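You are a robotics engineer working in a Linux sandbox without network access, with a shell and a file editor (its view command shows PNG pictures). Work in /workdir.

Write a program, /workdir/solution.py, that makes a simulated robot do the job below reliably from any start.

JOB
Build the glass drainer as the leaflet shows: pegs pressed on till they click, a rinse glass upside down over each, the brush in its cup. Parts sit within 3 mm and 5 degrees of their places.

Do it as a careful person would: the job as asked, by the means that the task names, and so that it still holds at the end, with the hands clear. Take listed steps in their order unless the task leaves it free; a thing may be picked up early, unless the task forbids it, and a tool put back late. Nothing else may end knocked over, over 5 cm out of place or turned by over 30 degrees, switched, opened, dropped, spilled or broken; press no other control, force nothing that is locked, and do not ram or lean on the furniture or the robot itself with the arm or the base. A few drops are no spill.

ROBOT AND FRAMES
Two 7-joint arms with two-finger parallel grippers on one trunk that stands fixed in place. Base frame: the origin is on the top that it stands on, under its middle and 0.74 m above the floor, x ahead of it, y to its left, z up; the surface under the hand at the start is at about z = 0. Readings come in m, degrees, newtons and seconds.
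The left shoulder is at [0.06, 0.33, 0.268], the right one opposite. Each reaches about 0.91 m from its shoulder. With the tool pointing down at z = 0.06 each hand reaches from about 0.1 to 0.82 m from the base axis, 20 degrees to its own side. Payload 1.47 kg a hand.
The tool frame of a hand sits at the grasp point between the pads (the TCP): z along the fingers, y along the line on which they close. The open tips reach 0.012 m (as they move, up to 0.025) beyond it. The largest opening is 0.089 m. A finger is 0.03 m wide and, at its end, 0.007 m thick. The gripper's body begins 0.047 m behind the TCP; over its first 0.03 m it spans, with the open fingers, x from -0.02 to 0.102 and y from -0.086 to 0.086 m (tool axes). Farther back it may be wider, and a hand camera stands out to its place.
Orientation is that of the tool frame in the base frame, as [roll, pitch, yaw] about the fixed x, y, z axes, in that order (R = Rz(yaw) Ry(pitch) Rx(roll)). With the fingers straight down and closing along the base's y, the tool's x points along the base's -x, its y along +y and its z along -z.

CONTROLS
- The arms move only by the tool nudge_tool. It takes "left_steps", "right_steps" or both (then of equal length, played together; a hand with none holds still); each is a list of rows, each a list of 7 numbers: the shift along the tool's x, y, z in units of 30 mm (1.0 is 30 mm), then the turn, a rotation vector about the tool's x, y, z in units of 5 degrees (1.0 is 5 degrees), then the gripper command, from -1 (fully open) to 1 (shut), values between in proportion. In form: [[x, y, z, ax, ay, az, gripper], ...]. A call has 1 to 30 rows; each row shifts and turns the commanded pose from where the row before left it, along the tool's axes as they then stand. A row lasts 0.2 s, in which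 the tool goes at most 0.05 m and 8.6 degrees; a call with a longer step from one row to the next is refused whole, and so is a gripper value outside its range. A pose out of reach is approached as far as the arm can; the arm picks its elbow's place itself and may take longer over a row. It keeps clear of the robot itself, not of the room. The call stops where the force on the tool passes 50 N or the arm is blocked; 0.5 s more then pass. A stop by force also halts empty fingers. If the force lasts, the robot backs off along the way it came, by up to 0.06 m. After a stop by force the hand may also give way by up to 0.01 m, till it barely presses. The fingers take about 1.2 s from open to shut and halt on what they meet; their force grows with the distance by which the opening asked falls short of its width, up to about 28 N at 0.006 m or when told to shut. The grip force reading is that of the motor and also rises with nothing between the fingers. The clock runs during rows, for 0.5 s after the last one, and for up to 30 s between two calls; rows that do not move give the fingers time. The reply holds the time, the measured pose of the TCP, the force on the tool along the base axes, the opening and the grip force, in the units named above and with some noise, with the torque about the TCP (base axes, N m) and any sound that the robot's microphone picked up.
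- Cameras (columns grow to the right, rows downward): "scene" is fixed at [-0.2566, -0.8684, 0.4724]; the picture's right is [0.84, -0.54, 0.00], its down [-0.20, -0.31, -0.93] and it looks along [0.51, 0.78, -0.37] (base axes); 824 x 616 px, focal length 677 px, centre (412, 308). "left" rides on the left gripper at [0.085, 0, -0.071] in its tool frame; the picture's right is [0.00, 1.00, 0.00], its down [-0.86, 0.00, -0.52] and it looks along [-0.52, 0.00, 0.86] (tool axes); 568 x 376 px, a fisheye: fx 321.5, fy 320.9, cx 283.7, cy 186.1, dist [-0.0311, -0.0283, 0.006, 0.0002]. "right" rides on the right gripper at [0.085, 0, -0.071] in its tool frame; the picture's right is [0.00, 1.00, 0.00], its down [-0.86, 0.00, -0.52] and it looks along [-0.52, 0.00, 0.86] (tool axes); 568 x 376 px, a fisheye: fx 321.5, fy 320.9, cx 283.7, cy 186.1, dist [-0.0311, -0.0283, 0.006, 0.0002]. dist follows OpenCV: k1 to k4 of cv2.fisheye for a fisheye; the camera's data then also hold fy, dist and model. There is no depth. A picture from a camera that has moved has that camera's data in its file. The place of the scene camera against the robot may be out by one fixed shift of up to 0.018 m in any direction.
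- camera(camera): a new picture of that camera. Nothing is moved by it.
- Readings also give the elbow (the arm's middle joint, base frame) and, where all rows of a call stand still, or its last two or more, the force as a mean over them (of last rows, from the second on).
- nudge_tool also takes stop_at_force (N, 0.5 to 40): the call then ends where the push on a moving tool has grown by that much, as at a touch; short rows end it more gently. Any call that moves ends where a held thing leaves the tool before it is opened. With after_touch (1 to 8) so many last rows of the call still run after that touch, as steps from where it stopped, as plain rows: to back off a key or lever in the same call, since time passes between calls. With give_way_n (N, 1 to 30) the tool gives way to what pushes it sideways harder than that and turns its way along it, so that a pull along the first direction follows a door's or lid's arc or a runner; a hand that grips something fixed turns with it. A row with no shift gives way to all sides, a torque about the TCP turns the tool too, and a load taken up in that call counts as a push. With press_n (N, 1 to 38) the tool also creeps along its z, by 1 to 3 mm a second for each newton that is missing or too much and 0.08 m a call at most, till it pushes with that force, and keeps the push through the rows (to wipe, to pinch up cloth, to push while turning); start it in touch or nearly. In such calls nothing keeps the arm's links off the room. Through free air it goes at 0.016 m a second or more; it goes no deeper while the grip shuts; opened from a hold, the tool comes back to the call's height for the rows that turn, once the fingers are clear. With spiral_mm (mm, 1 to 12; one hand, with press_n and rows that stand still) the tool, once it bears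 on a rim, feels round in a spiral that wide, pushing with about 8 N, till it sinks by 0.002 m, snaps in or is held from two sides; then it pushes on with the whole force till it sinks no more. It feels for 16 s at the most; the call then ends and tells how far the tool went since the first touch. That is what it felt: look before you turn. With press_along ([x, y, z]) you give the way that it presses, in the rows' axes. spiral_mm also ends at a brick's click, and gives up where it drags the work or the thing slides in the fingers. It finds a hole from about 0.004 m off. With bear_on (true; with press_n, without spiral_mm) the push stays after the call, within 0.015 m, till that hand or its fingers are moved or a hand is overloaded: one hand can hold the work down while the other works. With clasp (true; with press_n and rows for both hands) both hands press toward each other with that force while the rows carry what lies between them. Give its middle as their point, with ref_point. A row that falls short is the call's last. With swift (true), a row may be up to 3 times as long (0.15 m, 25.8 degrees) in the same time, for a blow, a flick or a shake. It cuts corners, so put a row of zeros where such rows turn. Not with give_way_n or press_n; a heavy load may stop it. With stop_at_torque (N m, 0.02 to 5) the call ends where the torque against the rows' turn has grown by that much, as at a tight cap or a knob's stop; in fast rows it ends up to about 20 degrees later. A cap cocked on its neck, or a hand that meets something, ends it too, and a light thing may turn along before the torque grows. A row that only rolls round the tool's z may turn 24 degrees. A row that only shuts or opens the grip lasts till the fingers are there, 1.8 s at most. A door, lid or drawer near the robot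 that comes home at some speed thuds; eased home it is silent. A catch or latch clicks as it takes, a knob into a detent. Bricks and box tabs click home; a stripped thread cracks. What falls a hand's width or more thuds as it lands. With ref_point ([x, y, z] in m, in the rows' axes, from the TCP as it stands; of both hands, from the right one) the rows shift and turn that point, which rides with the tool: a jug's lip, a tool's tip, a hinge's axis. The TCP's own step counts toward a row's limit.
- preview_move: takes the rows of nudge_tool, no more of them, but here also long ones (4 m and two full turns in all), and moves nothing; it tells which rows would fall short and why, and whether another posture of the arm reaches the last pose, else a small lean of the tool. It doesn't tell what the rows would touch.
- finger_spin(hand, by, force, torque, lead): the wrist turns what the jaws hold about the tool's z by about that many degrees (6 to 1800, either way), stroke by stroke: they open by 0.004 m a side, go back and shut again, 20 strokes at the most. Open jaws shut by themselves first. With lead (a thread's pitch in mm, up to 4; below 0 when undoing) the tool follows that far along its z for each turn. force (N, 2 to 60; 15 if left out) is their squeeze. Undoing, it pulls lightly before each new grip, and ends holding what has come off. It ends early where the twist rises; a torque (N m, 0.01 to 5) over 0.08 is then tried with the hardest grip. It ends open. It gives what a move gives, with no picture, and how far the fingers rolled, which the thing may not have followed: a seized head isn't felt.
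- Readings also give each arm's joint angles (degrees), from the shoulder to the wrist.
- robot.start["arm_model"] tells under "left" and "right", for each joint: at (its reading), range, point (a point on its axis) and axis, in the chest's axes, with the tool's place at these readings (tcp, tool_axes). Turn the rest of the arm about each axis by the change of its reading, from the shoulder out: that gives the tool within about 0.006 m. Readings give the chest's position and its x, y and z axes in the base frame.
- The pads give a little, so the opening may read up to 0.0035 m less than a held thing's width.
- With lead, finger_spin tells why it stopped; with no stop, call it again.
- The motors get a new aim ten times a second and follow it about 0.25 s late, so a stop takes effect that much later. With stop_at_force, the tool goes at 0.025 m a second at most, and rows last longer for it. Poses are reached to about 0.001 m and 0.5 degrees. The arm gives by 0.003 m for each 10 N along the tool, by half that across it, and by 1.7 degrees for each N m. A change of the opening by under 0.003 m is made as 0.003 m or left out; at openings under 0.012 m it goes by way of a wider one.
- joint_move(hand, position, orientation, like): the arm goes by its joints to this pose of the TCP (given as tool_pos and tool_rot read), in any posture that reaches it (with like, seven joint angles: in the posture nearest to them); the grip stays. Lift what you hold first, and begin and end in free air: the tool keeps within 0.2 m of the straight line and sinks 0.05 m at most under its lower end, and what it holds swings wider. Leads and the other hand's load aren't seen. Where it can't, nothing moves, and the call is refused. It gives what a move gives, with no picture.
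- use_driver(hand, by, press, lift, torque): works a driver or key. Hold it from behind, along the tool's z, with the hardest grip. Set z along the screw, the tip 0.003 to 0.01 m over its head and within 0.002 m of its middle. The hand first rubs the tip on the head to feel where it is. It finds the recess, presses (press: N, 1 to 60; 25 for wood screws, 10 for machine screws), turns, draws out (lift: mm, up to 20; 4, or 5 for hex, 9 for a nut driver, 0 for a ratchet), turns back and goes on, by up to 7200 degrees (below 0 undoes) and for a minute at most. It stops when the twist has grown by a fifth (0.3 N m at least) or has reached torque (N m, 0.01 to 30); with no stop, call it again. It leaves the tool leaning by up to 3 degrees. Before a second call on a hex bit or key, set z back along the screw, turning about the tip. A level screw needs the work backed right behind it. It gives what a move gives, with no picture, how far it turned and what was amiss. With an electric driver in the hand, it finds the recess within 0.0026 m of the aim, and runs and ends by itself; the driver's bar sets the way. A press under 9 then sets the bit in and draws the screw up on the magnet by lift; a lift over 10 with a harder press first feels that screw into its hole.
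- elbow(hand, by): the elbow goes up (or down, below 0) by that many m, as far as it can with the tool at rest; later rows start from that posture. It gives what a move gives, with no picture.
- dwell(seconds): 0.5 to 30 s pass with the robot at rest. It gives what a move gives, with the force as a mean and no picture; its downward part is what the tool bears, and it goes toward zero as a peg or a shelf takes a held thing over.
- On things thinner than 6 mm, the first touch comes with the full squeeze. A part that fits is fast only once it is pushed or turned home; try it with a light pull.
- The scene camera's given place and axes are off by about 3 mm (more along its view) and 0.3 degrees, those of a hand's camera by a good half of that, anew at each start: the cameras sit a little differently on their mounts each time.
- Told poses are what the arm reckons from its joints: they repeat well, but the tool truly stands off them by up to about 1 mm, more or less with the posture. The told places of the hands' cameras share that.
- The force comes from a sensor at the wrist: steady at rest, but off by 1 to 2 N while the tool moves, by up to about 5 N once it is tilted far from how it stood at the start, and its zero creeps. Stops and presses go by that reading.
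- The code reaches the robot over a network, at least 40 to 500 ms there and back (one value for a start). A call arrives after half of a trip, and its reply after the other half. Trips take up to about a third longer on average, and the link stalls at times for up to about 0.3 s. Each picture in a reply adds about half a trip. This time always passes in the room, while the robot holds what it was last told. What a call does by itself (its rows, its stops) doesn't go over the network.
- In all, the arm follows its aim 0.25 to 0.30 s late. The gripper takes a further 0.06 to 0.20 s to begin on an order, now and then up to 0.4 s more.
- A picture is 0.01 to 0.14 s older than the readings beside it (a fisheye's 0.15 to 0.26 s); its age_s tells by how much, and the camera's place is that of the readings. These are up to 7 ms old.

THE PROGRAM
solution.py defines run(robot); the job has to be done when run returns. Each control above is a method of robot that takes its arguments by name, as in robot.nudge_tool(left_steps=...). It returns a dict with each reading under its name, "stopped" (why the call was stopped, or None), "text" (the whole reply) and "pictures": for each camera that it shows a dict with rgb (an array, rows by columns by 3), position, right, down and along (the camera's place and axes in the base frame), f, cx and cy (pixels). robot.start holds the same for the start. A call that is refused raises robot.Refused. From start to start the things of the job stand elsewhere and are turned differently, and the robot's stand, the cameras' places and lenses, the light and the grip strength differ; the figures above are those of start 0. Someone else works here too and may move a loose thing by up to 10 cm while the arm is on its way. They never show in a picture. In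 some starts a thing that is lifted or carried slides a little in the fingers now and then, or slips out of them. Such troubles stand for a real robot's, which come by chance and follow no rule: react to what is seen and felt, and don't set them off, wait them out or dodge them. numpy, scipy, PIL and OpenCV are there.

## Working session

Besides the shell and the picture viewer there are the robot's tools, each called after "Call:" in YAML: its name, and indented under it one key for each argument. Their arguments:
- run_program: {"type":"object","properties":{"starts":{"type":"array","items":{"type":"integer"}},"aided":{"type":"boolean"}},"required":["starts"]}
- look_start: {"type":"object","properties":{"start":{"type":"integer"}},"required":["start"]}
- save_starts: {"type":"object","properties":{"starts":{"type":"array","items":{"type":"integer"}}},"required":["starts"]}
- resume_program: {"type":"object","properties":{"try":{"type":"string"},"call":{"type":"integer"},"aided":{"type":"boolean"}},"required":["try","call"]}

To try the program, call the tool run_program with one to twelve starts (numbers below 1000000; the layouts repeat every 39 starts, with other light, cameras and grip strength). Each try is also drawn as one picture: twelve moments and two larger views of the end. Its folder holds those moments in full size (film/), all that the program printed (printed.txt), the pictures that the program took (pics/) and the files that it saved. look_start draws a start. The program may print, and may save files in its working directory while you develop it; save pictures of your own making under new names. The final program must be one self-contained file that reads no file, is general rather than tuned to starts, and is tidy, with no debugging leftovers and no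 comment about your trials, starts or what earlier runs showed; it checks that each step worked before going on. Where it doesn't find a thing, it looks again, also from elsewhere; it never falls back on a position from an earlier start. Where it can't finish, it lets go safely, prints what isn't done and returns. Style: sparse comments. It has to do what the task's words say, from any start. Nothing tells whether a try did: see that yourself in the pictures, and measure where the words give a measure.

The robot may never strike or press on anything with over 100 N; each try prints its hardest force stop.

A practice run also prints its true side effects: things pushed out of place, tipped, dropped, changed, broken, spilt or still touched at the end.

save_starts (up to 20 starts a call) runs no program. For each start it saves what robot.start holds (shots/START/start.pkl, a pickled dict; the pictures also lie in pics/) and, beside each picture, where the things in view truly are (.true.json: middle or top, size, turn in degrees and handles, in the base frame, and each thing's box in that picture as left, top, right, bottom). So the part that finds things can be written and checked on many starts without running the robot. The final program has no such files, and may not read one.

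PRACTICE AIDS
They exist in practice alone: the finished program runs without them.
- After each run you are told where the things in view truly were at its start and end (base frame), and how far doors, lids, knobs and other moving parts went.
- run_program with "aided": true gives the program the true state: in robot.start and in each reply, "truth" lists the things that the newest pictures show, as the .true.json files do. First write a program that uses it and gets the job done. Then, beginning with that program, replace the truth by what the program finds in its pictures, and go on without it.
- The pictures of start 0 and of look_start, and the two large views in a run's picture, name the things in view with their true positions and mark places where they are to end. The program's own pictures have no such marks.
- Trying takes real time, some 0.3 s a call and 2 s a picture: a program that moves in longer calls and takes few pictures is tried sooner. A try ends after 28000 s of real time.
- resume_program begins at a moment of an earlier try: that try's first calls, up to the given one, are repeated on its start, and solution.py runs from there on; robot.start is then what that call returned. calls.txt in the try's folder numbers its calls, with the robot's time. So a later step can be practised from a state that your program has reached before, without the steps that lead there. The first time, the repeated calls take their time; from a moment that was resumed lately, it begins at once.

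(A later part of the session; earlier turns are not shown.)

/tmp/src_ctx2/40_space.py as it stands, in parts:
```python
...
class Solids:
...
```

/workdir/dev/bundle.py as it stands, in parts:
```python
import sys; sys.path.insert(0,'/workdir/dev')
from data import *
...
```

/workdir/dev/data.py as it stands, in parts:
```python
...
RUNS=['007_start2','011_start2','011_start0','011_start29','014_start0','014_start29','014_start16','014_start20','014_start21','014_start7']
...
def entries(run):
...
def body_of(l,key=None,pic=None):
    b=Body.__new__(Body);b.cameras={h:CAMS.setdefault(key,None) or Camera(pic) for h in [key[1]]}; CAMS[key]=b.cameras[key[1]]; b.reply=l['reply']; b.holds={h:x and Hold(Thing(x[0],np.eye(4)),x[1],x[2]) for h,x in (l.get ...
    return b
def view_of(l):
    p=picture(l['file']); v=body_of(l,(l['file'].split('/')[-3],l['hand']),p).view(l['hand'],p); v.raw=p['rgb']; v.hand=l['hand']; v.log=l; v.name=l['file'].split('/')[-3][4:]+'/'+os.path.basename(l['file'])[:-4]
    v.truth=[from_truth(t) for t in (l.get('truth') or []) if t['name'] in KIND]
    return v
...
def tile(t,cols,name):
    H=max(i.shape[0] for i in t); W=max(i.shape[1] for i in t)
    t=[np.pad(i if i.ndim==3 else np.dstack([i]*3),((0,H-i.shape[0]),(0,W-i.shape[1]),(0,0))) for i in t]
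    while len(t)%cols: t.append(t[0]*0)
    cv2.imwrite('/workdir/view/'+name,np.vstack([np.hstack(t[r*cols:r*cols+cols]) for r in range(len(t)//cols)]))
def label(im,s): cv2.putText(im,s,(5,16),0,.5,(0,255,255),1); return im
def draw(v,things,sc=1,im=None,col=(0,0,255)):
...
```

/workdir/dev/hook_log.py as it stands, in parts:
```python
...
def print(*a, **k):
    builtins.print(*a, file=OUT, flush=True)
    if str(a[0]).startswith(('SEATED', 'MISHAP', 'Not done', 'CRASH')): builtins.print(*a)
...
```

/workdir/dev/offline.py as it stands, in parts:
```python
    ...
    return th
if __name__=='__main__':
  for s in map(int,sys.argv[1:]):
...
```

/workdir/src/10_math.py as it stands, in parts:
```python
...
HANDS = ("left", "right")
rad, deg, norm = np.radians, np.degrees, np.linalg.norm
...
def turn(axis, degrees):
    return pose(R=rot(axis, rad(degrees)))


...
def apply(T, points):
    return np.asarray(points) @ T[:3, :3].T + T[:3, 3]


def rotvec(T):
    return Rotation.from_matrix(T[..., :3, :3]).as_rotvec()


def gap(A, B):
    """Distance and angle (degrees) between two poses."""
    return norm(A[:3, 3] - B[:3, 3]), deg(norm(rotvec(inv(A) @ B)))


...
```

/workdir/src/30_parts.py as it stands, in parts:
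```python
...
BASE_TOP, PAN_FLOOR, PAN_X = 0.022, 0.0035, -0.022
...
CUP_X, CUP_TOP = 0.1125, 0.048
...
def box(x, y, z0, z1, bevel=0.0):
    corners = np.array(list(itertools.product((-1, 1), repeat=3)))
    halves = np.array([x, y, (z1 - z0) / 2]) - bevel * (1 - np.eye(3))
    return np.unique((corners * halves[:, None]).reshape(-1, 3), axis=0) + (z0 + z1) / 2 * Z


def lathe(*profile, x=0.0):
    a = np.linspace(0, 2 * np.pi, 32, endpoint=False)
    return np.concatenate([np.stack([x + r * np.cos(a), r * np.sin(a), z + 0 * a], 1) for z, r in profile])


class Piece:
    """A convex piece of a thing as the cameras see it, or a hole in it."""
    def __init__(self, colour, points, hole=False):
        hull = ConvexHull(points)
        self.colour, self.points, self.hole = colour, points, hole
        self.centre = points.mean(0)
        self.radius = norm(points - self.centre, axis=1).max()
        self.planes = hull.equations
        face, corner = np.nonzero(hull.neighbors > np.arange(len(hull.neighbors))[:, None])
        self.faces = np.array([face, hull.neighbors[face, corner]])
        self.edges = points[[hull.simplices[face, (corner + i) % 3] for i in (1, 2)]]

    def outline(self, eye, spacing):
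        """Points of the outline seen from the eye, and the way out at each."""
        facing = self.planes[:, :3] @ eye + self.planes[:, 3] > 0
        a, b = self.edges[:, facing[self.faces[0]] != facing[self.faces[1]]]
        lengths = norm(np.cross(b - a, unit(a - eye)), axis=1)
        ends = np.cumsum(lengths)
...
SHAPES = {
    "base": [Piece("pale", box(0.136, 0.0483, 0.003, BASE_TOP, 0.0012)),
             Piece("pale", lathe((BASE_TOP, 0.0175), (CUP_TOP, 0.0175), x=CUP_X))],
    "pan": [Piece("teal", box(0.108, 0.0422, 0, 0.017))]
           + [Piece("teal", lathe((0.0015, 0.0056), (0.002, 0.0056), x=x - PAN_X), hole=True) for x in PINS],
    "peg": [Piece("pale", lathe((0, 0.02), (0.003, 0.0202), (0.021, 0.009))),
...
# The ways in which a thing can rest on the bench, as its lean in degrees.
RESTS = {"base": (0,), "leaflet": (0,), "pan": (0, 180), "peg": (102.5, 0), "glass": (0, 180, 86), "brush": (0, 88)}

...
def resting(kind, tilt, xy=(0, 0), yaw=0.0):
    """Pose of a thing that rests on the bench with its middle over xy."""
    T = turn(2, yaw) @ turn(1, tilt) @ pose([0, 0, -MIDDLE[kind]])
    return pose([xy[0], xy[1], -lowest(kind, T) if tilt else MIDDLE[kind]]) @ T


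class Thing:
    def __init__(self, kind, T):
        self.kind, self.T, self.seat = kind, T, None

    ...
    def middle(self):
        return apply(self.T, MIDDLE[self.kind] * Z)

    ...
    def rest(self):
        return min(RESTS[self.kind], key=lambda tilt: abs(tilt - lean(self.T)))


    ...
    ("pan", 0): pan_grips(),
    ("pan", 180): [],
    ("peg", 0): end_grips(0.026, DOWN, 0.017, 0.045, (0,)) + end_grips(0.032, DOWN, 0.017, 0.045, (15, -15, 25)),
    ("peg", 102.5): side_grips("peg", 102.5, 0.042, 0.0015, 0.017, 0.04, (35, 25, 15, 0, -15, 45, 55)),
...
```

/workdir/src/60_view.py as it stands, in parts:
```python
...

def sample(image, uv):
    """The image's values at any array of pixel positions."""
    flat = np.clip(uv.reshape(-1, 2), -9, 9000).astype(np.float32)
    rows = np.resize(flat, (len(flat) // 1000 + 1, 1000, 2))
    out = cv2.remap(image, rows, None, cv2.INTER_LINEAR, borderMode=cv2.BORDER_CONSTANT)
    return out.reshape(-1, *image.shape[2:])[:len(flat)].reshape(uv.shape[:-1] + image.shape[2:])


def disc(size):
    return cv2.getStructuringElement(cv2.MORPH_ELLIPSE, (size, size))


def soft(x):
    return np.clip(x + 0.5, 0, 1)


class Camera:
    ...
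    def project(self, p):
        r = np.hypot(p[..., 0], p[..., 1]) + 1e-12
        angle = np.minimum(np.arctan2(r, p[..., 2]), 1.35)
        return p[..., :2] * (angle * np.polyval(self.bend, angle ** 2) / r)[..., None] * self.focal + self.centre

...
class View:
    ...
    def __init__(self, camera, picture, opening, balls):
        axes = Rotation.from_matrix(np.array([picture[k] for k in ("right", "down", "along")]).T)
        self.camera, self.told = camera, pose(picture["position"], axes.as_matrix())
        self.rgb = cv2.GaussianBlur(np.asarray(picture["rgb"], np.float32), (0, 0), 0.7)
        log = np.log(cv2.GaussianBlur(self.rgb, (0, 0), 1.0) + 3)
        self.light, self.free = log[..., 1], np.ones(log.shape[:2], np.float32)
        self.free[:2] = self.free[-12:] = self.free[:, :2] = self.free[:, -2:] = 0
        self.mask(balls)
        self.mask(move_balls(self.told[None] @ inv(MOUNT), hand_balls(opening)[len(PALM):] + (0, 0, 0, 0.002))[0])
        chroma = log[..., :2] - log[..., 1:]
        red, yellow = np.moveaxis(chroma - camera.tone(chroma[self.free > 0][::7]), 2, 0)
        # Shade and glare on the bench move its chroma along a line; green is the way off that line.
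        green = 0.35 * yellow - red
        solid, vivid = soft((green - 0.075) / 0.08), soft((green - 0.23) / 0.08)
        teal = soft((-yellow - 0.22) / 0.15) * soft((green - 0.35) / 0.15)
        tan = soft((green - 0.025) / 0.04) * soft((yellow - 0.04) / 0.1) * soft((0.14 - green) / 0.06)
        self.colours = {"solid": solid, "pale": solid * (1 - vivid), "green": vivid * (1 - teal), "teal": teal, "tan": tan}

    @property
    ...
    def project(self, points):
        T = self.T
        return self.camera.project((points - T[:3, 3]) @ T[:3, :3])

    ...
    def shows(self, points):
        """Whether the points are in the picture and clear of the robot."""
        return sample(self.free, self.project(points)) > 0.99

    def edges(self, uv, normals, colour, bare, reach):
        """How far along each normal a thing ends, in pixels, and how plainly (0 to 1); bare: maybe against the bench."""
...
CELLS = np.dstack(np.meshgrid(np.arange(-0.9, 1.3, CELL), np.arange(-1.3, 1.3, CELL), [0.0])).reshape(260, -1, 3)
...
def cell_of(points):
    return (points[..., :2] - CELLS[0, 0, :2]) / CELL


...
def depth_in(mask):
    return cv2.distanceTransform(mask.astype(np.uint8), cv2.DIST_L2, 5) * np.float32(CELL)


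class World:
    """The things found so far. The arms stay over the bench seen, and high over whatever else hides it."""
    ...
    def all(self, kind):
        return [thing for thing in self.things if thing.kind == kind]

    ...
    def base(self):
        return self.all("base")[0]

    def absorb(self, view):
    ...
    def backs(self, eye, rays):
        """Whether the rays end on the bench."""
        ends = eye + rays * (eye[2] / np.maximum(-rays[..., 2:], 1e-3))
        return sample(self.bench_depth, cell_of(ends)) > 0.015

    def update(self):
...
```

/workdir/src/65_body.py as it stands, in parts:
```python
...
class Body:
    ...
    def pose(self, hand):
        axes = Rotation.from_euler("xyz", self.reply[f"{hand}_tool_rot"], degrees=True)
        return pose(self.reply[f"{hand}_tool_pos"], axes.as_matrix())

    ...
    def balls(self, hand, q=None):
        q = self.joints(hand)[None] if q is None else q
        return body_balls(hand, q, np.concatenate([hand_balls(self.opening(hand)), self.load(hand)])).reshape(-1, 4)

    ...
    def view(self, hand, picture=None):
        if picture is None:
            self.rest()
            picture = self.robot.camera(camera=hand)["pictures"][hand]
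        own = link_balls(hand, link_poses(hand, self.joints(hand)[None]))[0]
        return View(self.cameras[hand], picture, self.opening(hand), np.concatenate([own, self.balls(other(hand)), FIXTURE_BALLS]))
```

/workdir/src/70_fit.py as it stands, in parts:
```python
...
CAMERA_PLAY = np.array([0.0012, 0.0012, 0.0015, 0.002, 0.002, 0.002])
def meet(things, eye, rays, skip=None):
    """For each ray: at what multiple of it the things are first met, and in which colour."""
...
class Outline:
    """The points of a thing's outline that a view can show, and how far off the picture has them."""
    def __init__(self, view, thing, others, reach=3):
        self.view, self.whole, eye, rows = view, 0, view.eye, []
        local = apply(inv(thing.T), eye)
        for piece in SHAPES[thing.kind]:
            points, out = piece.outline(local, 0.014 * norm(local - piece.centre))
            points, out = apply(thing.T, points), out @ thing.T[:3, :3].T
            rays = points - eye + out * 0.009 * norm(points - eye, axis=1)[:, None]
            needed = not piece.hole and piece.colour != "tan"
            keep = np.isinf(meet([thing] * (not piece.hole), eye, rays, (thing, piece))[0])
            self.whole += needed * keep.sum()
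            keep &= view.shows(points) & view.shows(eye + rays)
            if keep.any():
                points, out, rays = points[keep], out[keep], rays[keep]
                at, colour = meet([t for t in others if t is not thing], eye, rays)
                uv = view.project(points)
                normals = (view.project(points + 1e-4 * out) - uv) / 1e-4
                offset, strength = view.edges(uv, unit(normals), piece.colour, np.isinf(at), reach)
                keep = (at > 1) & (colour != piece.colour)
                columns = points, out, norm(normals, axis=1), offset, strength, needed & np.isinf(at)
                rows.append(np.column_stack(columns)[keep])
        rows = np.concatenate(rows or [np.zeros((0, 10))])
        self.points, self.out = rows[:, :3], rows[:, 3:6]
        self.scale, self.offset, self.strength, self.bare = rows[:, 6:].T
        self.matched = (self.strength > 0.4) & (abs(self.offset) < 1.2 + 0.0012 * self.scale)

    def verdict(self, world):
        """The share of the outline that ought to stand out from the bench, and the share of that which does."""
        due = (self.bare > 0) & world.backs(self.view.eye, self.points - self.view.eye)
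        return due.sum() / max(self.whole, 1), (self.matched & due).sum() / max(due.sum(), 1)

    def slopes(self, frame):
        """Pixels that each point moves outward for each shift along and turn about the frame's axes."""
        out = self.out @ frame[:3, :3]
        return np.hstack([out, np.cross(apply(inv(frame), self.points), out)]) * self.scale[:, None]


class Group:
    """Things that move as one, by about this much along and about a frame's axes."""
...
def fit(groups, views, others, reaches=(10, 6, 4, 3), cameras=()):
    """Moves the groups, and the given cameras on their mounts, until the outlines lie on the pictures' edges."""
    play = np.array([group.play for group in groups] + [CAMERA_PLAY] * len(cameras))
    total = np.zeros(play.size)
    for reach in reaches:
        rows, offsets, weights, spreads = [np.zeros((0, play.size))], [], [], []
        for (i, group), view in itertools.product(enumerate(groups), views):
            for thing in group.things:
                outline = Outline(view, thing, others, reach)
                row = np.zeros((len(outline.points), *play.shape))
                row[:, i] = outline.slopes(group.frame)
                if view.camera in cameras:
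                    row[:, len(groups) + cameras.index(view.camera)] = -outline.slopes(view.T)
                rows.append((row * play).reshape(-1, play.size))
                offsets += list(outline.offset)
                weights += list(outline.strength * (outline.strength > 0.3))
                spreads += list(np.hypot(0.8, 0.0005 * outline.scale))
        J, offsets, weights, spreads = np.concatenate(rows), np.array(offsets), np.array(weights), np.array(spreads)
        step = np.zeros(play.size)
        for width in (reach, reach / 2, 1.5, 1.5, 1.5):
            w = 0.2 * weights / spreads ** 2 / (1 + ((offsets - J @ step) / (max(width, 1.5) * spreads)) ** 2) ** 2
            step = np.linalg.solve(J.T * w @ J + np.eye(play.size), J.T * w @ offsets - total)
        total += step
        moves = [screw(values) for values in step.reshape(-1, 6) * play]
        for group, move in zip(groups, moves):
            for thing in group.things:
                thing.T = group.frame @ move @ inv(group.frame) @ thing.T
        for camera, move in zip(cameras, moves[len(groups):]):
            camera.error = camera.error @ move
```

```bash
cd /workdir; python3 - <<'E'
s=open('src/30_parts.py').read()
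s=s.replace('''for i in (1, 2)]]

''','''for i in (1, 2)]]
        ends = np.cumsum(norm(self.edges[0] - self.edges[1], axis=1))
        a, b = self.edges[:, np.searchsorted(ends, np.linspace(0, ends[-1], 32))]
        share = np.resize([0, 0.5, 1, 0.25, 0, 1, 0.75], (32, 1))
        self.inner = self.centre + 0.86 * (a + share * (b - a) - self.centre)

''')
s=s.replace("self.kind, self.T, self.seat = kind, T, None","self.kind, self.T, self.seat, self.views = kind, T, None, []")
open('src/30_parts.py','w').write(s)
s=open('src/70_fit.py').read()
a=s.index("    def verdict"); b=s.index("    def slopes")
s=s[:a]+s[b:]
s+='''

def filling(view, thing, others):
    """The share of a thing's body that a view can show, and the share of that which has its colour."""
    pieces = [piece for piece in SHAPES[thing.kind] if not piece.hole and piece.colour != "tan"]
    points = apply(thing.T, np.concatenate([piece.inner for piece in pieces]))
    shown = view.shows(points)
    shown[shown] = meet([t for t in others if t is not thing], view.eye, points[shown] - view.eye)[0] > 1
    own = sample(view.colours[pieces[0].colour], view.project(points))
    return shown.mean(), (own * shown).sum() / max(shown.sum(), 1)


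# ---------------------------------------------------------------- finding things

KINDS = {"teal": ["pan"], "pale": ["base", "peg", "brush"], "green": ["glass"]}
GIRTH = {"pan": (0.012, 0.06), "base": (0.025, 0.075), "peg": (0.008, 0.028), "brush": (0.009, 0.028), "glass": (0.012, 0.045)}
FAR = 0.8


def plane_poses(guesses):
    return pose(guesses * (1, 1, 0)) @ turn(2, guesses[:, 2])


class Finder:
    """Keeps the world's list of things in line with the pictures."""

    def __init__(self, world):
        self.world, self.views, self.rng = world, [], np.random.default_rng(0)

    def evidence(self, view, thing):
        """How much of the outline a view bears out: 0 to 1, or -1 where it shows that the thing is not there."""
        things, eye = self.world.things, view.eye
        shown, filled = filling(view, thing, things)
        if not shown or norm(thing.middle - eye) > FAR:
            return 0.0
        outline = Outline(view, thing, things)
        due = (outline.bare > 0) & self.world.backs(eye, outline.points - eye)
        share, matched = due.sum() / max(outline.whole, 1), outline.matched[due].sum() / max(due.sum(), 1)
        if shown > 0.35 and filled < 0.45 or share > 0.4 and matched < 0.4:
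            return -1.0
        return share * matched if matched > 0.65 and filled > 0.7 else 0.0

    def support(self, thing, views):
        return [max(0, self.evidence(v, thing)) * min(1, 0.4 / norm(thing.middle - v.eye)) ** 2 for v in views]

    def search(self, score, guesses, spread):
        """The place and heading (x, y, degrees) that scores best, from the guesses on."""
        for shrink in (0.25, 0.1, 0.04):
            best = guesses[np.argsort(score(plane_poses(guesses)))[-25:]]
            guesses = np.repeat(best, 16, 0) + self.rng.normal(size=(400, 3)) * (spread, spread, 60) * shrink
        return plane_poses(guesses)[np.argmax(score(plane_poses(guesses)))]

    def guess(self, view, maps, kind, rest, ray):
        """The thing that best covers the colour met along the ray."""
        T, pieces = resting(kind, rest), [piece for piece in SHAPES[kind] if not piece.hole]
        centre, spread = apply(T, pieces[0].centre), 0.7 * pieces[0].radius
        T = pose(-centre * (1, 1, 0)) @ T

        def score(poses):
            points = [apply(T, piece.inner) @ poses[:, :3, :3].swapaxes(1, 2) + poses[:, None, :3, 3] for piece in pieces]
            return sum(piece.radius * sample(maps[piece.colour], view.project(p), 0.6).mean(1)
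                       for piece, p in zip(pieces, points))

        seed = view.eye + ray * (centre[2] - view.eye[2]) / ray[2]
        return Thing(kind, self.search(score, seed + self.rng.uniform(-1, 1, (1500, 3)) * (spread, spread, 180), spread) @ T)

    def admit(self, view, guesses, least=0.4):
        """Adds the guess that the pictures bear out best, if any is good enough."""
        found = []
        for thing in guesses:
            fit([Group([thing])], [view], self.world.things)
            if self.evidence(view, thing) > (0.1 if thing.kind in ("leaflet", "base", "pan") else 0.4):
                fit([Group([thing])], self.views, self.world.things, (8, 4, 3))
                support = self.support(thing, self.views)
                thing.views = [v for v, s in zip(self.views, support) if s]
                usual = 1.0 if thing.rest == RESTS[thing.kind][0] else 0.95
                if view in thing.views and sum(support) > least:
                    found.append((usual * sum(support), thing))
        if found:
            thing = max(found, key=lambda f: f[0])[1]
            self.world.things.append(thing)
            return thing

    def find_leaflet(self, view):
        world = self.world
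        foot = np.array([(x, y, 0, 1) for x in np.linspace(-0.195, 0.195, 9) for y in (-0.08, 0, 0.08)]).T
        front = np.array([(x, -0.115, 0, 1) for x in np.linspace(-0.2, 0.2, 9)]).T
        sides = np.array([(x, y, 0, 1) for x in (-0.23, 0.23) for y in (-0.085, -0.05, 0, 0.06)]).T
        wood = cv2.blur((world.wood > 0).astype(np.float32), (2, 2))

        def score(poses):
            under, before, beside = (sample(wood, cell_of((poses @ p).swapaxes(1, 2))).mean(1) for p in (foot, front, sides))
            return before + beside - 4 * under

        cells = CELLS[(world.wood == 0) & (depth_in(world.bench_depth == 0) < 0.05) & (depth_in(world.wood == 0) > 0.05)]
        if len(cells):
            guesses = self.rng.choice(cells, 12000) + self.rng.uniform(-180, 180, (12000, 1)) * Z
            T = self.search(score, guesses, 0.06)
            if score(T[None])[0] > 0.9:
                self.admit(view, [Thing("leaflet", T), Thing("leaflet", T @ turn(2, 180))])

    def discover(self, view):
        """Explains the coloured patches on the bench that no known thing accounts for."""
        eye, rays = view.eye, view.camera.rays @ view.T[:3, :3].T
        span = (eye[2] - 0.02) / np.maximum(-rays[..., 2], 1e-3)
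        fresh = (view.free > 0) & (span < FAR) & self.world.backs(eye, rays)

        def strike(things):
            coarse = rays[::3, ::3]
            hit = np.isfinite(meet(things, eye, coarse.reshape(-1, 3))[0]).reshape(coarse.shape[:2])
            hit = np.kron(hit, np.ones((3, 3), np.uint8))[:fresh.shape[0], :fresh.shape[1]]
            fresh[cv2.dilate(hit, disc(7)) > 0] = False

        strike(self.world.things)
        for colour, kinds in KINDS.items():
            tried = np.zeros(fresh.shape, np.uint8)
            for _ in range(8):
                patch = (fresh & (view.colours[colour] > 0.5)).astype(np.uint8)
                depth = cv2.distanceTransform(cv2.morphologyEx(patch, cv2.MORPH_CLOSE, disc(5)), cv2.DIST_L2, 5)
                peaks = (depth >= cv2.dilate(depth, disc(9))) & (depth > 3.5) & (tried == 0)
                girth = depth * peaks * span / view.camera.focal[0]
                row, column = np.unravel_index(girth.argmax(), girth.shape)
                if girth[row, column] < 0.008:
                    break
                cv2.circle(tried, (int(column), int(row)), int(2 * depth[row, column]), 1, -1)
                maps = {name: np.where(fresh, image, np.maximum(0.6 * view.colours["solid"], 0.6 - view.free))
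                        for name, image in view.colours.items()}
                wanted = [kind for kind in kinds if GIRTH[kind][0] < girth[row, column] < GIRTH[kind][1]
                          and not (kind in ("base", "pan") and self.world.all(kind))]
                guesses = [self.guess(view, maps, kind, rest, rays[row, column]) for kind in wanted for rest in RESTS[kind]]
                thing = self.admit(view, guesses)
                if thing:
                    strike([thing])

    def recheck(self, view, thing):
        """Refits a known thing to a new view; forgets it where the view shows that it has gone."""
        things, before = self.world.things, thing.T
        if filling(view, thing, things)[0] < 0.15 or norm(thing.middle - view.eye) > FAR:
            return
        group = Group([thing])
        fit([group], [view], things)
        evidence, after = self.evidence(view, thing), thing.T
        thing.T = before
        if evidence > 0.3 and gap(before, after)[0] > 0.001 + 0.015 * norm(thing.middle - view.eye):
            thing.T, thing.views = after, [view]
        elif evidence > 0:
            thing.views = sorted(thing.views, key=lambda v: norm(thing.middle - v.eye))[:4] + [view]
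            fit([group], thing.views, things, (6, 3))
        elif evidence < 0 and self.evidence(view, thing) < 0:
            things.remove(thing)

    def digest(self, view):
        self.views.append(view)
        self.world.absorb(view)
        self.world.update()
        for thing in list(self.world.things):
            self.recheck(view, thing)
        if not self.world.all("leaflet"):
            self.find_leaflet(view)
        self.discover(view)
        self.world.update()
'''
open('src/70_fit.py','w').write(s)
s=open('src/60_view.py').read()
s=s.replace("def sample(image, uv):","def sample(image, uv, outside=0.0):").replace("borderMode=cv2.BORDER_CONSTANT)","borderValue=outside)")
open('src/60_view.py','w').write(s)
E
cat > dev/det.py <<'E'
import sys; sys.path.insert(0,'/workdir/dev')
from data import *
import time,copy
def report(th,tr):
    out=[]; left=list(tr)
    for t in sorted(th,key=lambda t:t.kind):
        c=[o for o in left if o.kind==t.kind and norm(o.middle-t.middle)<.015 and o.rest==t.rest]
        if c:
            o=c[0]; left.remove(o); e=norm(o.middle-t.middle)*1000
            a=0 if t.rest in(0,180) and t.kind not in('base','pan','leaflet') else gap(o.T,t.T)[1]
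            if t.kind=='pan': a=min(a,180-a)
            out.append('%s%.0f'%(t.kind[:2],e)+('/%.0fdeg'%a if a>3 else ''))
        else: out.append('FALSE-%s-%s%s'%(t.kind,t.rest,t.middle[:2].round(2)))
    return ' '.join(out),[o.kind for o in left]
if __name__=='__main__':
  for r in sys.argv[1:] or RUNS:
    L=[l for l in entries(r)]
    k=next((i for i,l in enumerate(L) if l['who'][1] not in('begin','look')),len(L))
    V=[view_of(l) for l in L[:k]]
    tr=[]
    for v in V:
        for t in v.truth:
            if not any(norm(t.middle-o.middle)<.02 and o.kind==t.kind for o in tr): tr.append(t)
    b=body_of(L[0],(r,'left')); W=World(np.concatenate([b.balls(h) for h in HANDS])); F=Finder(W); ims=[]
    print(r); last=None
    for v in V:
        t0=time.time(); F.digest(v); s=report(W.things,tr)
        if s!=last: print('  ',v.name,'%.1fs'%(time.time()-t0),*s)
        last=s; ims.append(label(draw(v,W.things),v.name))
    tile(ims,4,f'det_{r}.jpg')
E
python3 dev/det.py 014_start0 014_start16 014_start20
```

```text
014_start0
   start0/000_left 0.6s FALSE-base-0[ 0.54 -0.22] gl5 pe3 ['pan', 'glass', 'glass', 'brush', 'peg', 'peg', 'leaflet', 'base']
   start0/000_right 0.8s FALSE-base-0[ 0.54 -0.22] br4 gl4 le4 pe3 ['pan', 'glass', 'glass', 'peg', 'peg', 'base']
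   start0/003_left 0.4s FALSE-base-0[ 0.54 -0.22] br4 gl4 gl5 le4 pe3 ['pan', 'glass', 'peg', 'peg', 'base']
   start0/007_right 0.4s FALSE-base-0[ 0.54 -0.22] br5 gl4 gl5 le4 pe4 ['pan', 'glass', 'peg', 'peg', 'base']
   start0/013_right 0.7s FALSE-base-0[ 0.54 -0.22] br4 gl4 gl5 gl3 le4 pe4 ['pan', 'peg', 'peg', 'base']
   start0/023_left 1.3s FALSE-base-0[ 0.54 -0.22] br4 gl4 gl5 gl3 le4 pa3 pe4 pe2 ['peg', 'base']
   start0/026_left 0.7s FALSE-base-0[ 0.54 -0.22] br4 gl4 gl5 gl3 le4 pa2 pe4 pe2 pe1 ['base']
   start0/046_left 0.8s FALSE-base-0[ 0.54 -0.22] br4 gl4 gl4 gl3 le4 pa2 pe3 pe2 pe1 ['base']
   start0/062_left 0.9s FALSE-base-0[ 0.54 -0.22] br4 gl3 gl6 gl4 le4 pa2 pe2 pe1/4deg pe1 ['base']
   start0/072_right 0.4s FALSE-base-0[ 0.54 -0.22] br4 gl3 gl6 gl4 le4 pa2 pe3 pe2 pe1 ['base']
014_start16
   start16/000_left 0.7s pa2 pe4 ['glass', 'glass', 'glass', 'brush', 'peg', 'peg', 'leaflet', 'base']
   start16/000_right 0.2s le2 pa2 pe4 ['glass', 'glass', 'glass', 'brush', 'peg', 'peg', 'base']
   start16/003_left 0.3s ba5/180deg le3 pa2 pe4 ['glass', 'glass', 'glass', 'brush', 'peg', 'peg']
   start16/007_right 0.3s ba6/180deg le5 pa2 pe4 ['glass', 'glass', 'glass', 'brush', 'peg', 'peg']
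   start16/012_left 0.7s ba5/180deg le5 pa2 pe4 pe5 ['glass', 'glass', 'glass', 'brush', 'peg']
   start16/018_right 0.8s ba7/180deg br6 le5 pa2 pe4 pe5 pe7 ['glass', 'glass', 'glass']
   start16/047_left 0.8s ba6/180deg br6 gl6 FALSE-glass-180[0.26 0.01] le6 pa2 pe4 pe4 pe7 ['glass', 'glass']
   start16/050_left 0.2s ba6/180deg br6 gl6 FALSE-glass-180[0.26 0.01] le3 pa2 pe4 pe4 pe7 ['glass', 'glass']
   start16/061_right 0.2s ba6/180deg br6 gl5 FALSE-glass-180[0.26 0.01] le3 pa2 pe4 pe4 pe7 ['glass', 'glass']
   start16/073_left 0.4s ba6/180deg br6 gl5 FALSE-glass-180[0.26 0.01] le3 pa2 pe5 pe4 pe7 ['glass', 'glass']
   start16/082_left 0.5s ba4/180deg br6 gl5 FALSE-glass-180[0.26 0.  ] gl6 le3 pa2 pe5 pe3 pe7 ['glass']
   start16/090_right 0.3s ba4/180deg br6 gl5 FALSE-glass-180[ 0.26 -0.01] gl3 le3 pa8 pe5 pe3 pe2 ['glass']
014_start20
   start20/000_left 1.1s ba2/180deg gl3 pa0 pe1 pe1 pe1 ['glass', 'glass', 'brush', 'leaflet']
   start20/000_right 0.4s ba2/179deg gl3 FALSE-glass-180[0.52 0.07] le2 pa0 pe3 pe1 pe1 ['glass', 'glass', 'brush']
   start20/003_left 0.4s ba2/179deg gl3 FALSE-glass-180[0.52 0.05] le2 pa0 pe2 pe1 pe1 ['glass', 'glass', 'brush']
   start20/007_right 0.5s ba2/179deg gl3 FALSE-glass-180[0.52 0.05] le2 pa1 pe3 pe1 pe1 ['glass', 'glass', 'brush']
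   start20/012_right 0.8s ba2/179deg br1 gl3 FALSE-glass-180[0.52 0.05] gl1 le2 pa1 pe3 pe1 pe1 ['glass']
   start20/017_left 0.5s ba2/179deg br1 gl3 FALSE-glass-180[0.52 0.05] gl1 le2 pa0 pe3 pe1 pe1 ['glass']
   start20/033_left 0.3s ba2/179deg br1 gl3 FALSE-glass-180[0.52 0.05] gl1 le2 pa1 pe3 pe1 pe1 ['glass']
   start20/038_left 0.2s ba2/179deg br1 gl3 FALSE-glass-180[0.51 0.06] gl1 le2 pa1 pe3 pe1 pe1 ['glass']
   start20/044_left 0.4s ba2/180deg br1 gl2 FALSE-glass-180[0.51 0.06] gl2 le2 pa1 pe1 pe1 pe1 ['glass']
   start20/051_right 0.4s ba2/180deg br1 gl1 FALSE-glass-180[0.52 0.06] gl2 le2 pa1 pe1 pe1 pe1 ['glass']
```

```bash
cd /workdir; python3 - <<'E'
s=open('src/30_parts.py').read()
s=s.replace("self.kind, self.T, self.seat, self.views = kind, T, None, []","self.kind, self.T, self.seat = kind, T, None")
s=s.replace('Piece("pale", box(0.136','Piece("cream", box(0.136').replace('"pan": (0, 180), "peg": (102.5, 0)','"pan": (0,), "peg": (102.5, 0)').replace('    ("pan", 180): [],\n','')
open('src/30_parts.py','w').write(s)
s=open('src/60_view.py').read()
s=s.replace('''        self.colours = {"solid": solid, "pale": solid * (1 - vivid), "green": vivid * (1 - teal), "teal": teal, "tan": tan}
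''','''        pale = solid * (1 - vivid)
        self.colours = {"solid": solid, "pale": pale, "cream": pale * soft((yellow + 0.3) / 0.08),
                        "green": vivid * (1 - teal), "teal": teal, "tan": tan}
''')
open('src/60_view.py','w').write(s)
s=open('src/70_fit.py').read()
s=s.replace("self.matched = (self.strength > 0.4) & (abs(self.offset) < 1.2 + 0.0012 * self.scale)","self.matched = (self.strength > 0.4) / (1 + (self.offset / (1.2 + 0.0012 * self.scale)) ** 2)")
s=s.replace('KINDS = {"teal": ["pan"], "pale": ["base", "peg", "brush"], "green": ["glass"]}','KINDS = {"teal": ["pan"], "cream": ["base"], "green": ["glass"], "pale": ["peg", "brush"]}')
a=s.index("    def evidence"); b=s.index("    def search")
s=s[:a]+'''    def evidence(self, view, thing):
        """How much of a thing's outline a view bears out (0 to 1); below 0 where it speaks against the thing."""
        things, eye = self.world.things, view.eye
        shown, filled = filling(view, thing, things)
        if not shown or norm(thing.middle - eye) > FAR:
            return 0.0
        if shown > 0.35 and filled < 0.4:
            return -1.0
        outline = Outline(view, thing, things)
        due = (outline.bare > 0) & self.world.backs(eye, outline.points - eye)
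        share, matched = due.sum() / max(outline.whole, 1), outline.matched[due].sum() / max(due.sum(), 1)
        return share * matched if matched > 0.6 and filled > 0.65 else -0.5 * (share > 0.35)

    def support(self, thing):
        return sum(max(0, self.evidence(v, thing)) * min(1, 0.4 / norm(thing.middle - v.eye)) ** 2 for v in self.views)

'''+s[b:]
a=s.index("    def admit"); b=s.index("    def find_leaflet")
s=s[:a]+'''    def admit(self, view, guesses):
        """Adds the guess that the pictures bear out best, if any is good enough; it displaces what it overlaps."""
        things, found = self.world.things, []
        for thing in guesses:
            least = 0.1 if thing.kind in ("leaflet", "base", "pan") else 0.4
            fit([Group([thing])], [view], things)
            if self.evidence(view, thing) > least:
                fit([Group([thing])], self.views, things, (8, 4, 3))
                support = self.support(thing) * (1.0 if thing.rest == RESTS[thing.kind][0] else 0.88)
                if support > 0.35 and self.evidence(view, thing) > least:
                    found.append((support, thing))
        if not found:
            return None
        thing = max(found, key=lambda f: f[0])[1]
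        things[:] = [t for t in things if t.seat is not None or Solids([thing]).distance(t.middle) > 0] + [thing]
        return thing

    def orient(self, base):
        """Turns the base about if the dark cup is at its other end."""
        spots = lathe((BASE_TOP + 0.006, 0.01), x=CUP_X)
        ends = np.array([apply(base.T, spots), apply(base.T @ turn(2, 180), spots)])
        lights = [sample(v.light, v.project(ends)).mean(1) for v in self.views if v.shows(ends).all()]
        if sum(cup - far for cup, far in lights) > 0:
            base.T = base.T @ turn(2, 180)
        return bool(lights)

'''+s[b:]
a=s.index("    def recheck")
s=s[:a]+'''    def recheck(self, view, thing):
        """Refits a known thing to a view where that is close or finds it shifted; returns the evidence."""
        before, distance = thing.T, norm(thing.middle - view.eye)
        if distance > FAR or filling(view, thing, self.world.things)[0] < 0.15:
            return 0.0
        held = self.evidence(view, thing)
        fit([Group([thing])], [view], self.world.things)
        evidence = self.evidence(view, thing)
        if evidence < 0.3 or distance > 0.25 and evidence < held + 0.25:
            thing.T, evidence = before, held
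        return evidence

    def digest(self, view):
        world = self.world
        self.views.append(view)
        world.absorb(view)
        world.update()
        doubted = {thing: self.recheck(view, thing) for thing in world.things}
        doubted = {thing: evidence for thing, evidence in doubted.items() if evidence < 0}
        world.things = [thing for thing in world.things if thing not in doubted]
        if not world.all("leaflet"):
            self.find_leaflet(view)
        self.discover(view)
        for thing, evidence in doubted.items():
            if evidence > -1 and all(norm(thing.middle - t.middle) > 2 * SHAPES[t.kind][0].radius for t in world.all(thing.kind)):
                world.things.append(thing)
        world.update()

    def calibrate(self):
        """Fits all things and the cameras' places on their mounts to the pictures of a scene at rest."""
        cameras = list(dict.fromkeys(view.camera for view in self.views))
        fit([Group([thing]) for thing in self.world.things], self.views, self.world.things, (8, 4, 3), cameras)
'''
s=s.replace('''    total = np.zeros(play.size)
''','''    total = np.zeros(play.shape)
    for i, camera in enumerate(cameras, len(groups)):
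        total[i] = np.concatenate([camera.error[:3, 3], rotvec(camera.error)]) / CAMERA_PLAY
    total = total.ravel()
''')
open('src/70_fit.py','w').write(s)
s=open('dev/det.py').read()
s=s.replace("F.digest(v);","F.digest(v); F.calibrate(); [F.orient(t) for t in W.all('base')];")
open('dev/det.py','w').write(s)
E
(python3 dev/det.py 014_start0 014_start16 014_start20 011_start0 > /tmp/o1 &  python3 dev/det.py 014_start21 014_start7 014_start29 011_start2 > /tmp/o2; wait); cat /tmp/o1 /tmp/o2
```

```text
014_start0
   start0/000_left 0.8s gl4 pe3 ['pan', 'glass', 'glass', 'brush', 'peg', 'peg', 'leaflet', 'base']
   start0/000_right 1.0s ba5 br4 gl4 gl4 le3 pe3 ['pan', 'glass', 'peg', 'peg']
   start0/003_left 0.5s ba4 br3 gl3 gl3 le3 pe3 ['pan', 'glass', 'peg', 'peg']
   start0/007_right 0.5s ba4 br3 gl4 gl3 le3 pe3 ['pan', 'glass', 'peg', 'peg']
   start0/013_right 1.1s ba3 br2 gl2 gl2 gl2 le2 pe2 pe4 ['pan', 'peg']
   start0/023_left 1.4s ba2 br2 gl2 gl1 gl1 le2 pa2 pe1 pe1 ['peg']
   start0/026_left 1.4s ba2 br2 gl2 gl2 gl1 le2 pa1 pe1 pe1 pe1 []
   start0/031_left 1.3s ba2 br2 gl2 gl1 gl1 le2 pa1 pe1 pe1 pe1 []
   start0/036_right 1.7s ba2 br2 gl2 gl2 gl1 le2 pa1 pe1 pe1 pe1 []
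   start0/041_left 1.6s ba2 br2 gl2 gl1 gl1 le2 pa1 pe1 pe1 pe1 []
   start0/046_left 1.8s ba2 br2 gl2 gl2 gl1 le2 pa1 pe1 pe1 pe1 []
   start0/062_left 2.8s ba1 br1 gl1 gl1 gl1 le2 pa1 pe1 pe1 pe1 []
   start0/072_right 1.7s ba1 br1 gl1 gl1 gl1 le2 pa2 pe1 pe1 pe1 []
014_start16
   start16/000_left 0.8s pa2 pe4 ['glass', 'glass', 'glass', 'brush', 'peg', 'peg', 'leaflet', 'base']
   start16/000_right 0.4s ba5 le4 pa2 pe4 ['glass', 'glass', 'glass', 'brush', 'peg', 'peg']
   start16/003_left 0.7s ba5 le4 pa2 pe4 pe5 ['glass', 'glass', 'glass', 'brush', 'peg']
   start16/007_right 1.0s ba6 le4 pa2 pe4 pe5 ['glass', 'glass', 'glass', 'brush', 'peg']
   start16/012_left 1.3s ba5 le3 pa1 pe3 pe4 ['glass', 'glass', 'glass', 'brush', 'peg']
   start16/018_right 2.5s ba2 br5 le1 pa1 pe2 pe2 pe5 ['glass', 'glass', 'glass']
   start16/043_right 1.0s ba1 br3 le1 pa1 pe2 pe2 pe4 ['glass', 'glass', 'glass']
   start16/047_left 2.4s ba1 br1 gl1 gl0 gl1 le2 pa0 pe1 pe0 pe1 []
   start16/050_left 1.4s ba1 br1 gl1 gl0 gl0 le2 pa0 pe0 pe0 pe1 []
   start16/061_right 1.8s ba1 br1 gl1 gl0 gl1 le2 pa0 pe0 pe0 pe1 []
   start16/073_left 1.4s ba1 br1 gl1 gl0 gl0 le1 pa0 pe0 pe0 pe1 []
   start16/076_right 1.7s ba1 br1 gl0 gl0 gl1 le1 pa0 pe0 pe0 pe2 []
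   start16/082_left 2.4s ba1 br1 gl0 gl1 gl1 le1 pa0 pe0 pe1 pe1 []
   start16/090_right 2.8s ba1 br1 gl0 gl1 gl1 le1 pa1 pe1 pe1 pe1 []
014_start20
   start20/000_left 1.9s ba2 gl3 gl2 pa0 pe1 pe1 pe1 ['glass', 'brush', 'leaflet']
   start20/000_right 1.0s ba1 gl1 gl1 le3 pa1 pe2 pe2 pe1 ['glass', 'brush']
   start20/003_left 1.2s ba1 gl1 gl1 le2 pa1 pe2 pe2 pe1 ['glass', 'brush']
   start20/007_right 1.2s ba2 gl0 gl2 le1 pa1 pe3 pe3 pe2 ['glass', 'brush']
   start20/012_right 2.0s ba3 br1 gl2 gl2 gl0 le2 pa3 pe4 pe4 pe2 []
   start20/017_left 2.0s ba2 br1 gl1 gl1 gl1 le2 pa1 pe2 pe2 pe1 []
   start20/028_right 1.5s ba2 br1 gl1 gl1 gl2 le2 pa1 pe2 pe2 pe1 []
   start20/038_left 1.6s ba2 br1 gl0 gl1 gl1 le1 pa1 pe2 pe2 pe1 []
   start20/044_left 2.2s ba1 br1 gl0 gl1 gl1 le2 pa1 pe2 pe2 pe1 []
   start20/051_right 1.9s ba1 br1 gl0 gl1 gl1 le2 pa1 pe2 pe1 pe1 []
011_start0
   start0/000_left 0.7s gl4 pe3 ['pan', 'glass', 'glass', 'brush', 'peg', 'peg', 'leaflet', 'base']
   start0/000_right 1.8s ba5 br4 gl4 gl4 le3 pe3 ['pan', 'glass', 'peg', 'peg']
   start0/003_left 1.0s ba4 br3 gl3 gl3 le3 pe3 ['pan', 'glass', 'peg', 'peg']
   start0/007_right 0.8s ba4 br3 gl4 gl3 le3 pe3 ['pan', 'glass', 'peg', 'peg']
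   start0/011_right 1.2s ba3 br2 gl2 gl2 gl1 le2 pe2 pe4 ['pan', 'peg']
   start0/018_left 1.2s ba2 br2 gl2 gl2 gl1 le2 pa2 pe2 pe1 ['peg']
   start0/021_left 0.9s ba3 br2 gl2 gl2 gl1 le2 pa1 pe2 pe2 pe1 []
   start0/025_left 1.0s ba2 br2 gl2 gl2 gl1 le2 pa1 pe2 pe1 pe1 []
   start0/033_left 0.7s ba3 br2 gl2 gl2 gl1 le2 pa1 pe2 pe1 pe1 []
   start0/036_left 1.1s ba3 br2 gl2 gl2 gl1 le2 pa1 pe1 pe1 pe1 []
   start0/044_left 0.9s ba3 br2 gl2 gl2 gl1 le2 pa1 pe2 pe1 pe1 []
014_start21
   start21/000_left 1.2s ba4 gl4 pa4 pe4 pe4 ['glass', 'glass', 'brush', 'peg', 'leaflet']
   start21/000_right 1.1s ba3 gl2 le4 pa3 pe2 pe2 ['glass', 'glass', 'brush', 'peg']
   start21/003_left 2.5s ba3 br2 gl2 le4 pa2 pe2 pe2 pe1 ['glass', 'glass']
   start21/007_right 1.3s ba3 br3 gl2 gl1 le3 pa3 pe2 pe2 pe1 ['glass']
   start21/016_right 1.0s ba1 br2 gl1 gl2 gl2 le2 pa2 pe0 pe0 pe2 []
   start21/023_left 0.8s ba1 br2 gl1 gl2 gl2 le2 pa2 pe0 pe1 pe2 []
   start21/035_left 1.3s ba1 br2 gl1 gl2 gl2 le2 pa2 pe0 pe1 pe1 []
   start21/040_left 1.7s ba0 br2 gl1 gl2 gl2 le2 pa1 pe1 pe0 pe0 []
   start21/057_left 1.8s ba1 br1 gl1 gl2 gl1 le2 pa0 pe1 pe1 pe0 []
   start21/066_right 1.9s ba1 br1 gl1 gl2 gl1 le2 pa1 pe1 pe0 pe0 []
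014_start7
   start7/000_left 0.5s pe3 ['pan', 'glass', 'glass', 'brush', 'peg', 'peg', 'leaflet', 'base', 'glass']
   start7/000_right 0.8s ba3 pe3 ['pan', 'glass', 'glass', 'brush', 'peg', 'peg', 'leaflet', 'glass']
   start7/003_left 0.9s ba3 le2 pe3 pe2 ['pan', 'glass', 'glass', 'brush', 'peg', 'glass']
   start7/007_right 0.6s ba4 le1 pe3 pe2 ['pan', 'glass', 'glass', 'brush', 'peg', 'glass']
   start7/010_right 1.4s ba3 gl3 gl2 le1 pe3 pe2 ['pan', 'brush', 'peg', 'glass']
   start7/017_right 2.1s ba2 FALSE-brush-0[ 0.06 -0.21] gl2 gl1 gl1 le1 pe2 pe1 ['pan', 'brush', 'peg']
   start7/023_left 2.4s ba2 FALSE-brush-0[ 0.06 -0.21] gl2 gl1 gl1 le1 pa1 pe2 pe0 pe2 ['brush']
   start7/029_right 1.3s ba1 gl2 gl1 gl1 le1 pa1 pe2 pe0 pe2 ['brush']
   start7/049_left 1.5s ba1 gl2 gl1 gl1 le1 pa1 pe1 pe0 pe1 ['brush']
   start7/055_left 0.9s ba1 gl2 gl1 gl1 le1 pa1 pe1 pe1 pe0 ['brush']
   start7/060_left 1.8s ba1 gl2 gl0 gl1 le1 pa1 pe1 pe1 pe0 ['brush']
   start7/065_right 2.5s ba0 br1 gl0 gl1 gl0 le1 pa1 pe1 pe1 pe0 []
   start7/080_right 1.7s ba1 br1 gl0 gl0 gl0 le1 pa1 pe1 pe1 pe0 []
   start7/088_left 2.5s ba1 br1 gl0 gl0 gl0 le1 pa1 pe1 pe0 pe1 []
   start7/095_right 2.8s ba0 br1 gl1 gl0 gl1 le2 pa0 pe1 pe0 pe1 []
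014_start29
   start29/000_left 1.0s ba3/180deg br5 le2 pe2 ['pan', 'glass', 'glass', 'glass', 'peg', 'peg']
   start29/000_right 1.6s ba1 br2 gl2 gl2 gl2 le2 pe1 pe2 pe1 ['pan']
   start29/003_left 1.0s ba1 br2 gl1 gl2 gl2 le2 pe1 pe2 pe1 ['pan']
   start29/007_right 1.1s ba1 br2 gl1 gl2 gl1 le2 pe1 pe2 pe1 ['pan']
   start29/012_left 0.9s ba1 br1 gl2 gl2 gl1 le2 pe1 pe1 pe1 ['pan']
   start29/017_right 2.1s ba1 br0 gl1 gl1 gl1 le1 pe1 pe2 pe0 ['pan']
   start29/022_left 0.8s ba1 br0 gl1 gl1 gl0 le1 pe1 pe2 pe0 ['pan']
   start29/031_left 0.8s ba1 br1 gl1 gl1 gl0 le1 pa0 pe1 pe2 pe0 []
   start29/038_right 1.2s ba1 br0 gl1 gl0 le1 pa0 pe1 pe2 pe1 ['glass']
   start29/042_right 1.2s ba1 br0 gl1 gl0 le1 pa0 pe1 pe2 pe0 ['glass']
   start29/058_left 1.8s ba1 br0 gl1 gl0 le2 pa0 pe0 pe1 pe0 ['glass']
   start29/066_right 2.5s ba0 br0 gl1 gl0 le2 pa0 pe0 pe1 pe0 ['glass']
011_start2
   start2/000_left 0.9s ba3 FALSE-brush-0[0.62 0.43] pa3 pe2 pe2 ['glass', 'glass', 'glass', 'brush', 'peg', 'leaflet']
   start2/000_right 0.8s ba1 le3 pa2 pe1 pe1 pe1 ['glass', 'glass', 'glass', 'brush']
   start2/003_left 0.8s ba1 le3 pa1 pe1 pe1 pe1 ['glass', 'glass', 'glass', 'brush']
   start2/006_right 1.7s ba1 le3 pa1 pe0 pe1 pe0 ['glass', 'glass', 'glass', 'brush']
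   start2/010_right 0.8s ba1 FALSE-glass-180[0.32 0.05] le3 pa1 pe0 pe0 pe0 ['glass', 'glass', 'glass', 'brush']
   start2/014_right 1.2s ba0 FALSE-glass-180[0.31 0.05] gl1 le3 pa1 pe1 pe0 pe0 ['glass', 'glass', 'brush']
   start2/026_left 1.2s ba0 FALSE-glass-180[0.31 0.05] gl0 gl1 le2 pa1 pe1 pe0 pe1 ['glass', 'brush']
   start2/030_left 1.3s ba0 FALSE-glass-180[0.32 0.05] gl0 gl1 le2 pa0 pe1 pe0 pe1 ['glass', 'brush']
```

```bash
cd /workdir; python3 - <<'E'
import cv2,numpy as np
def cut(r,i):
    im=cv2.imread(f'view/det_{r}.jpg'); return im[i//4*376:i//4*376+376,i%4*568:i%4*568+568]
t=[cut('014_start7',5),cut('014_start7',7),cut('014_start29',8)]+[cut('011_start2',i) for i in (4,5,6,7,8,9)]
cv2.imwrite('view/a.jpg',np.vstack([np.hstack(t[i:i+3]) for i in (0,3,6)]))
E
```

```text
(no output)
```

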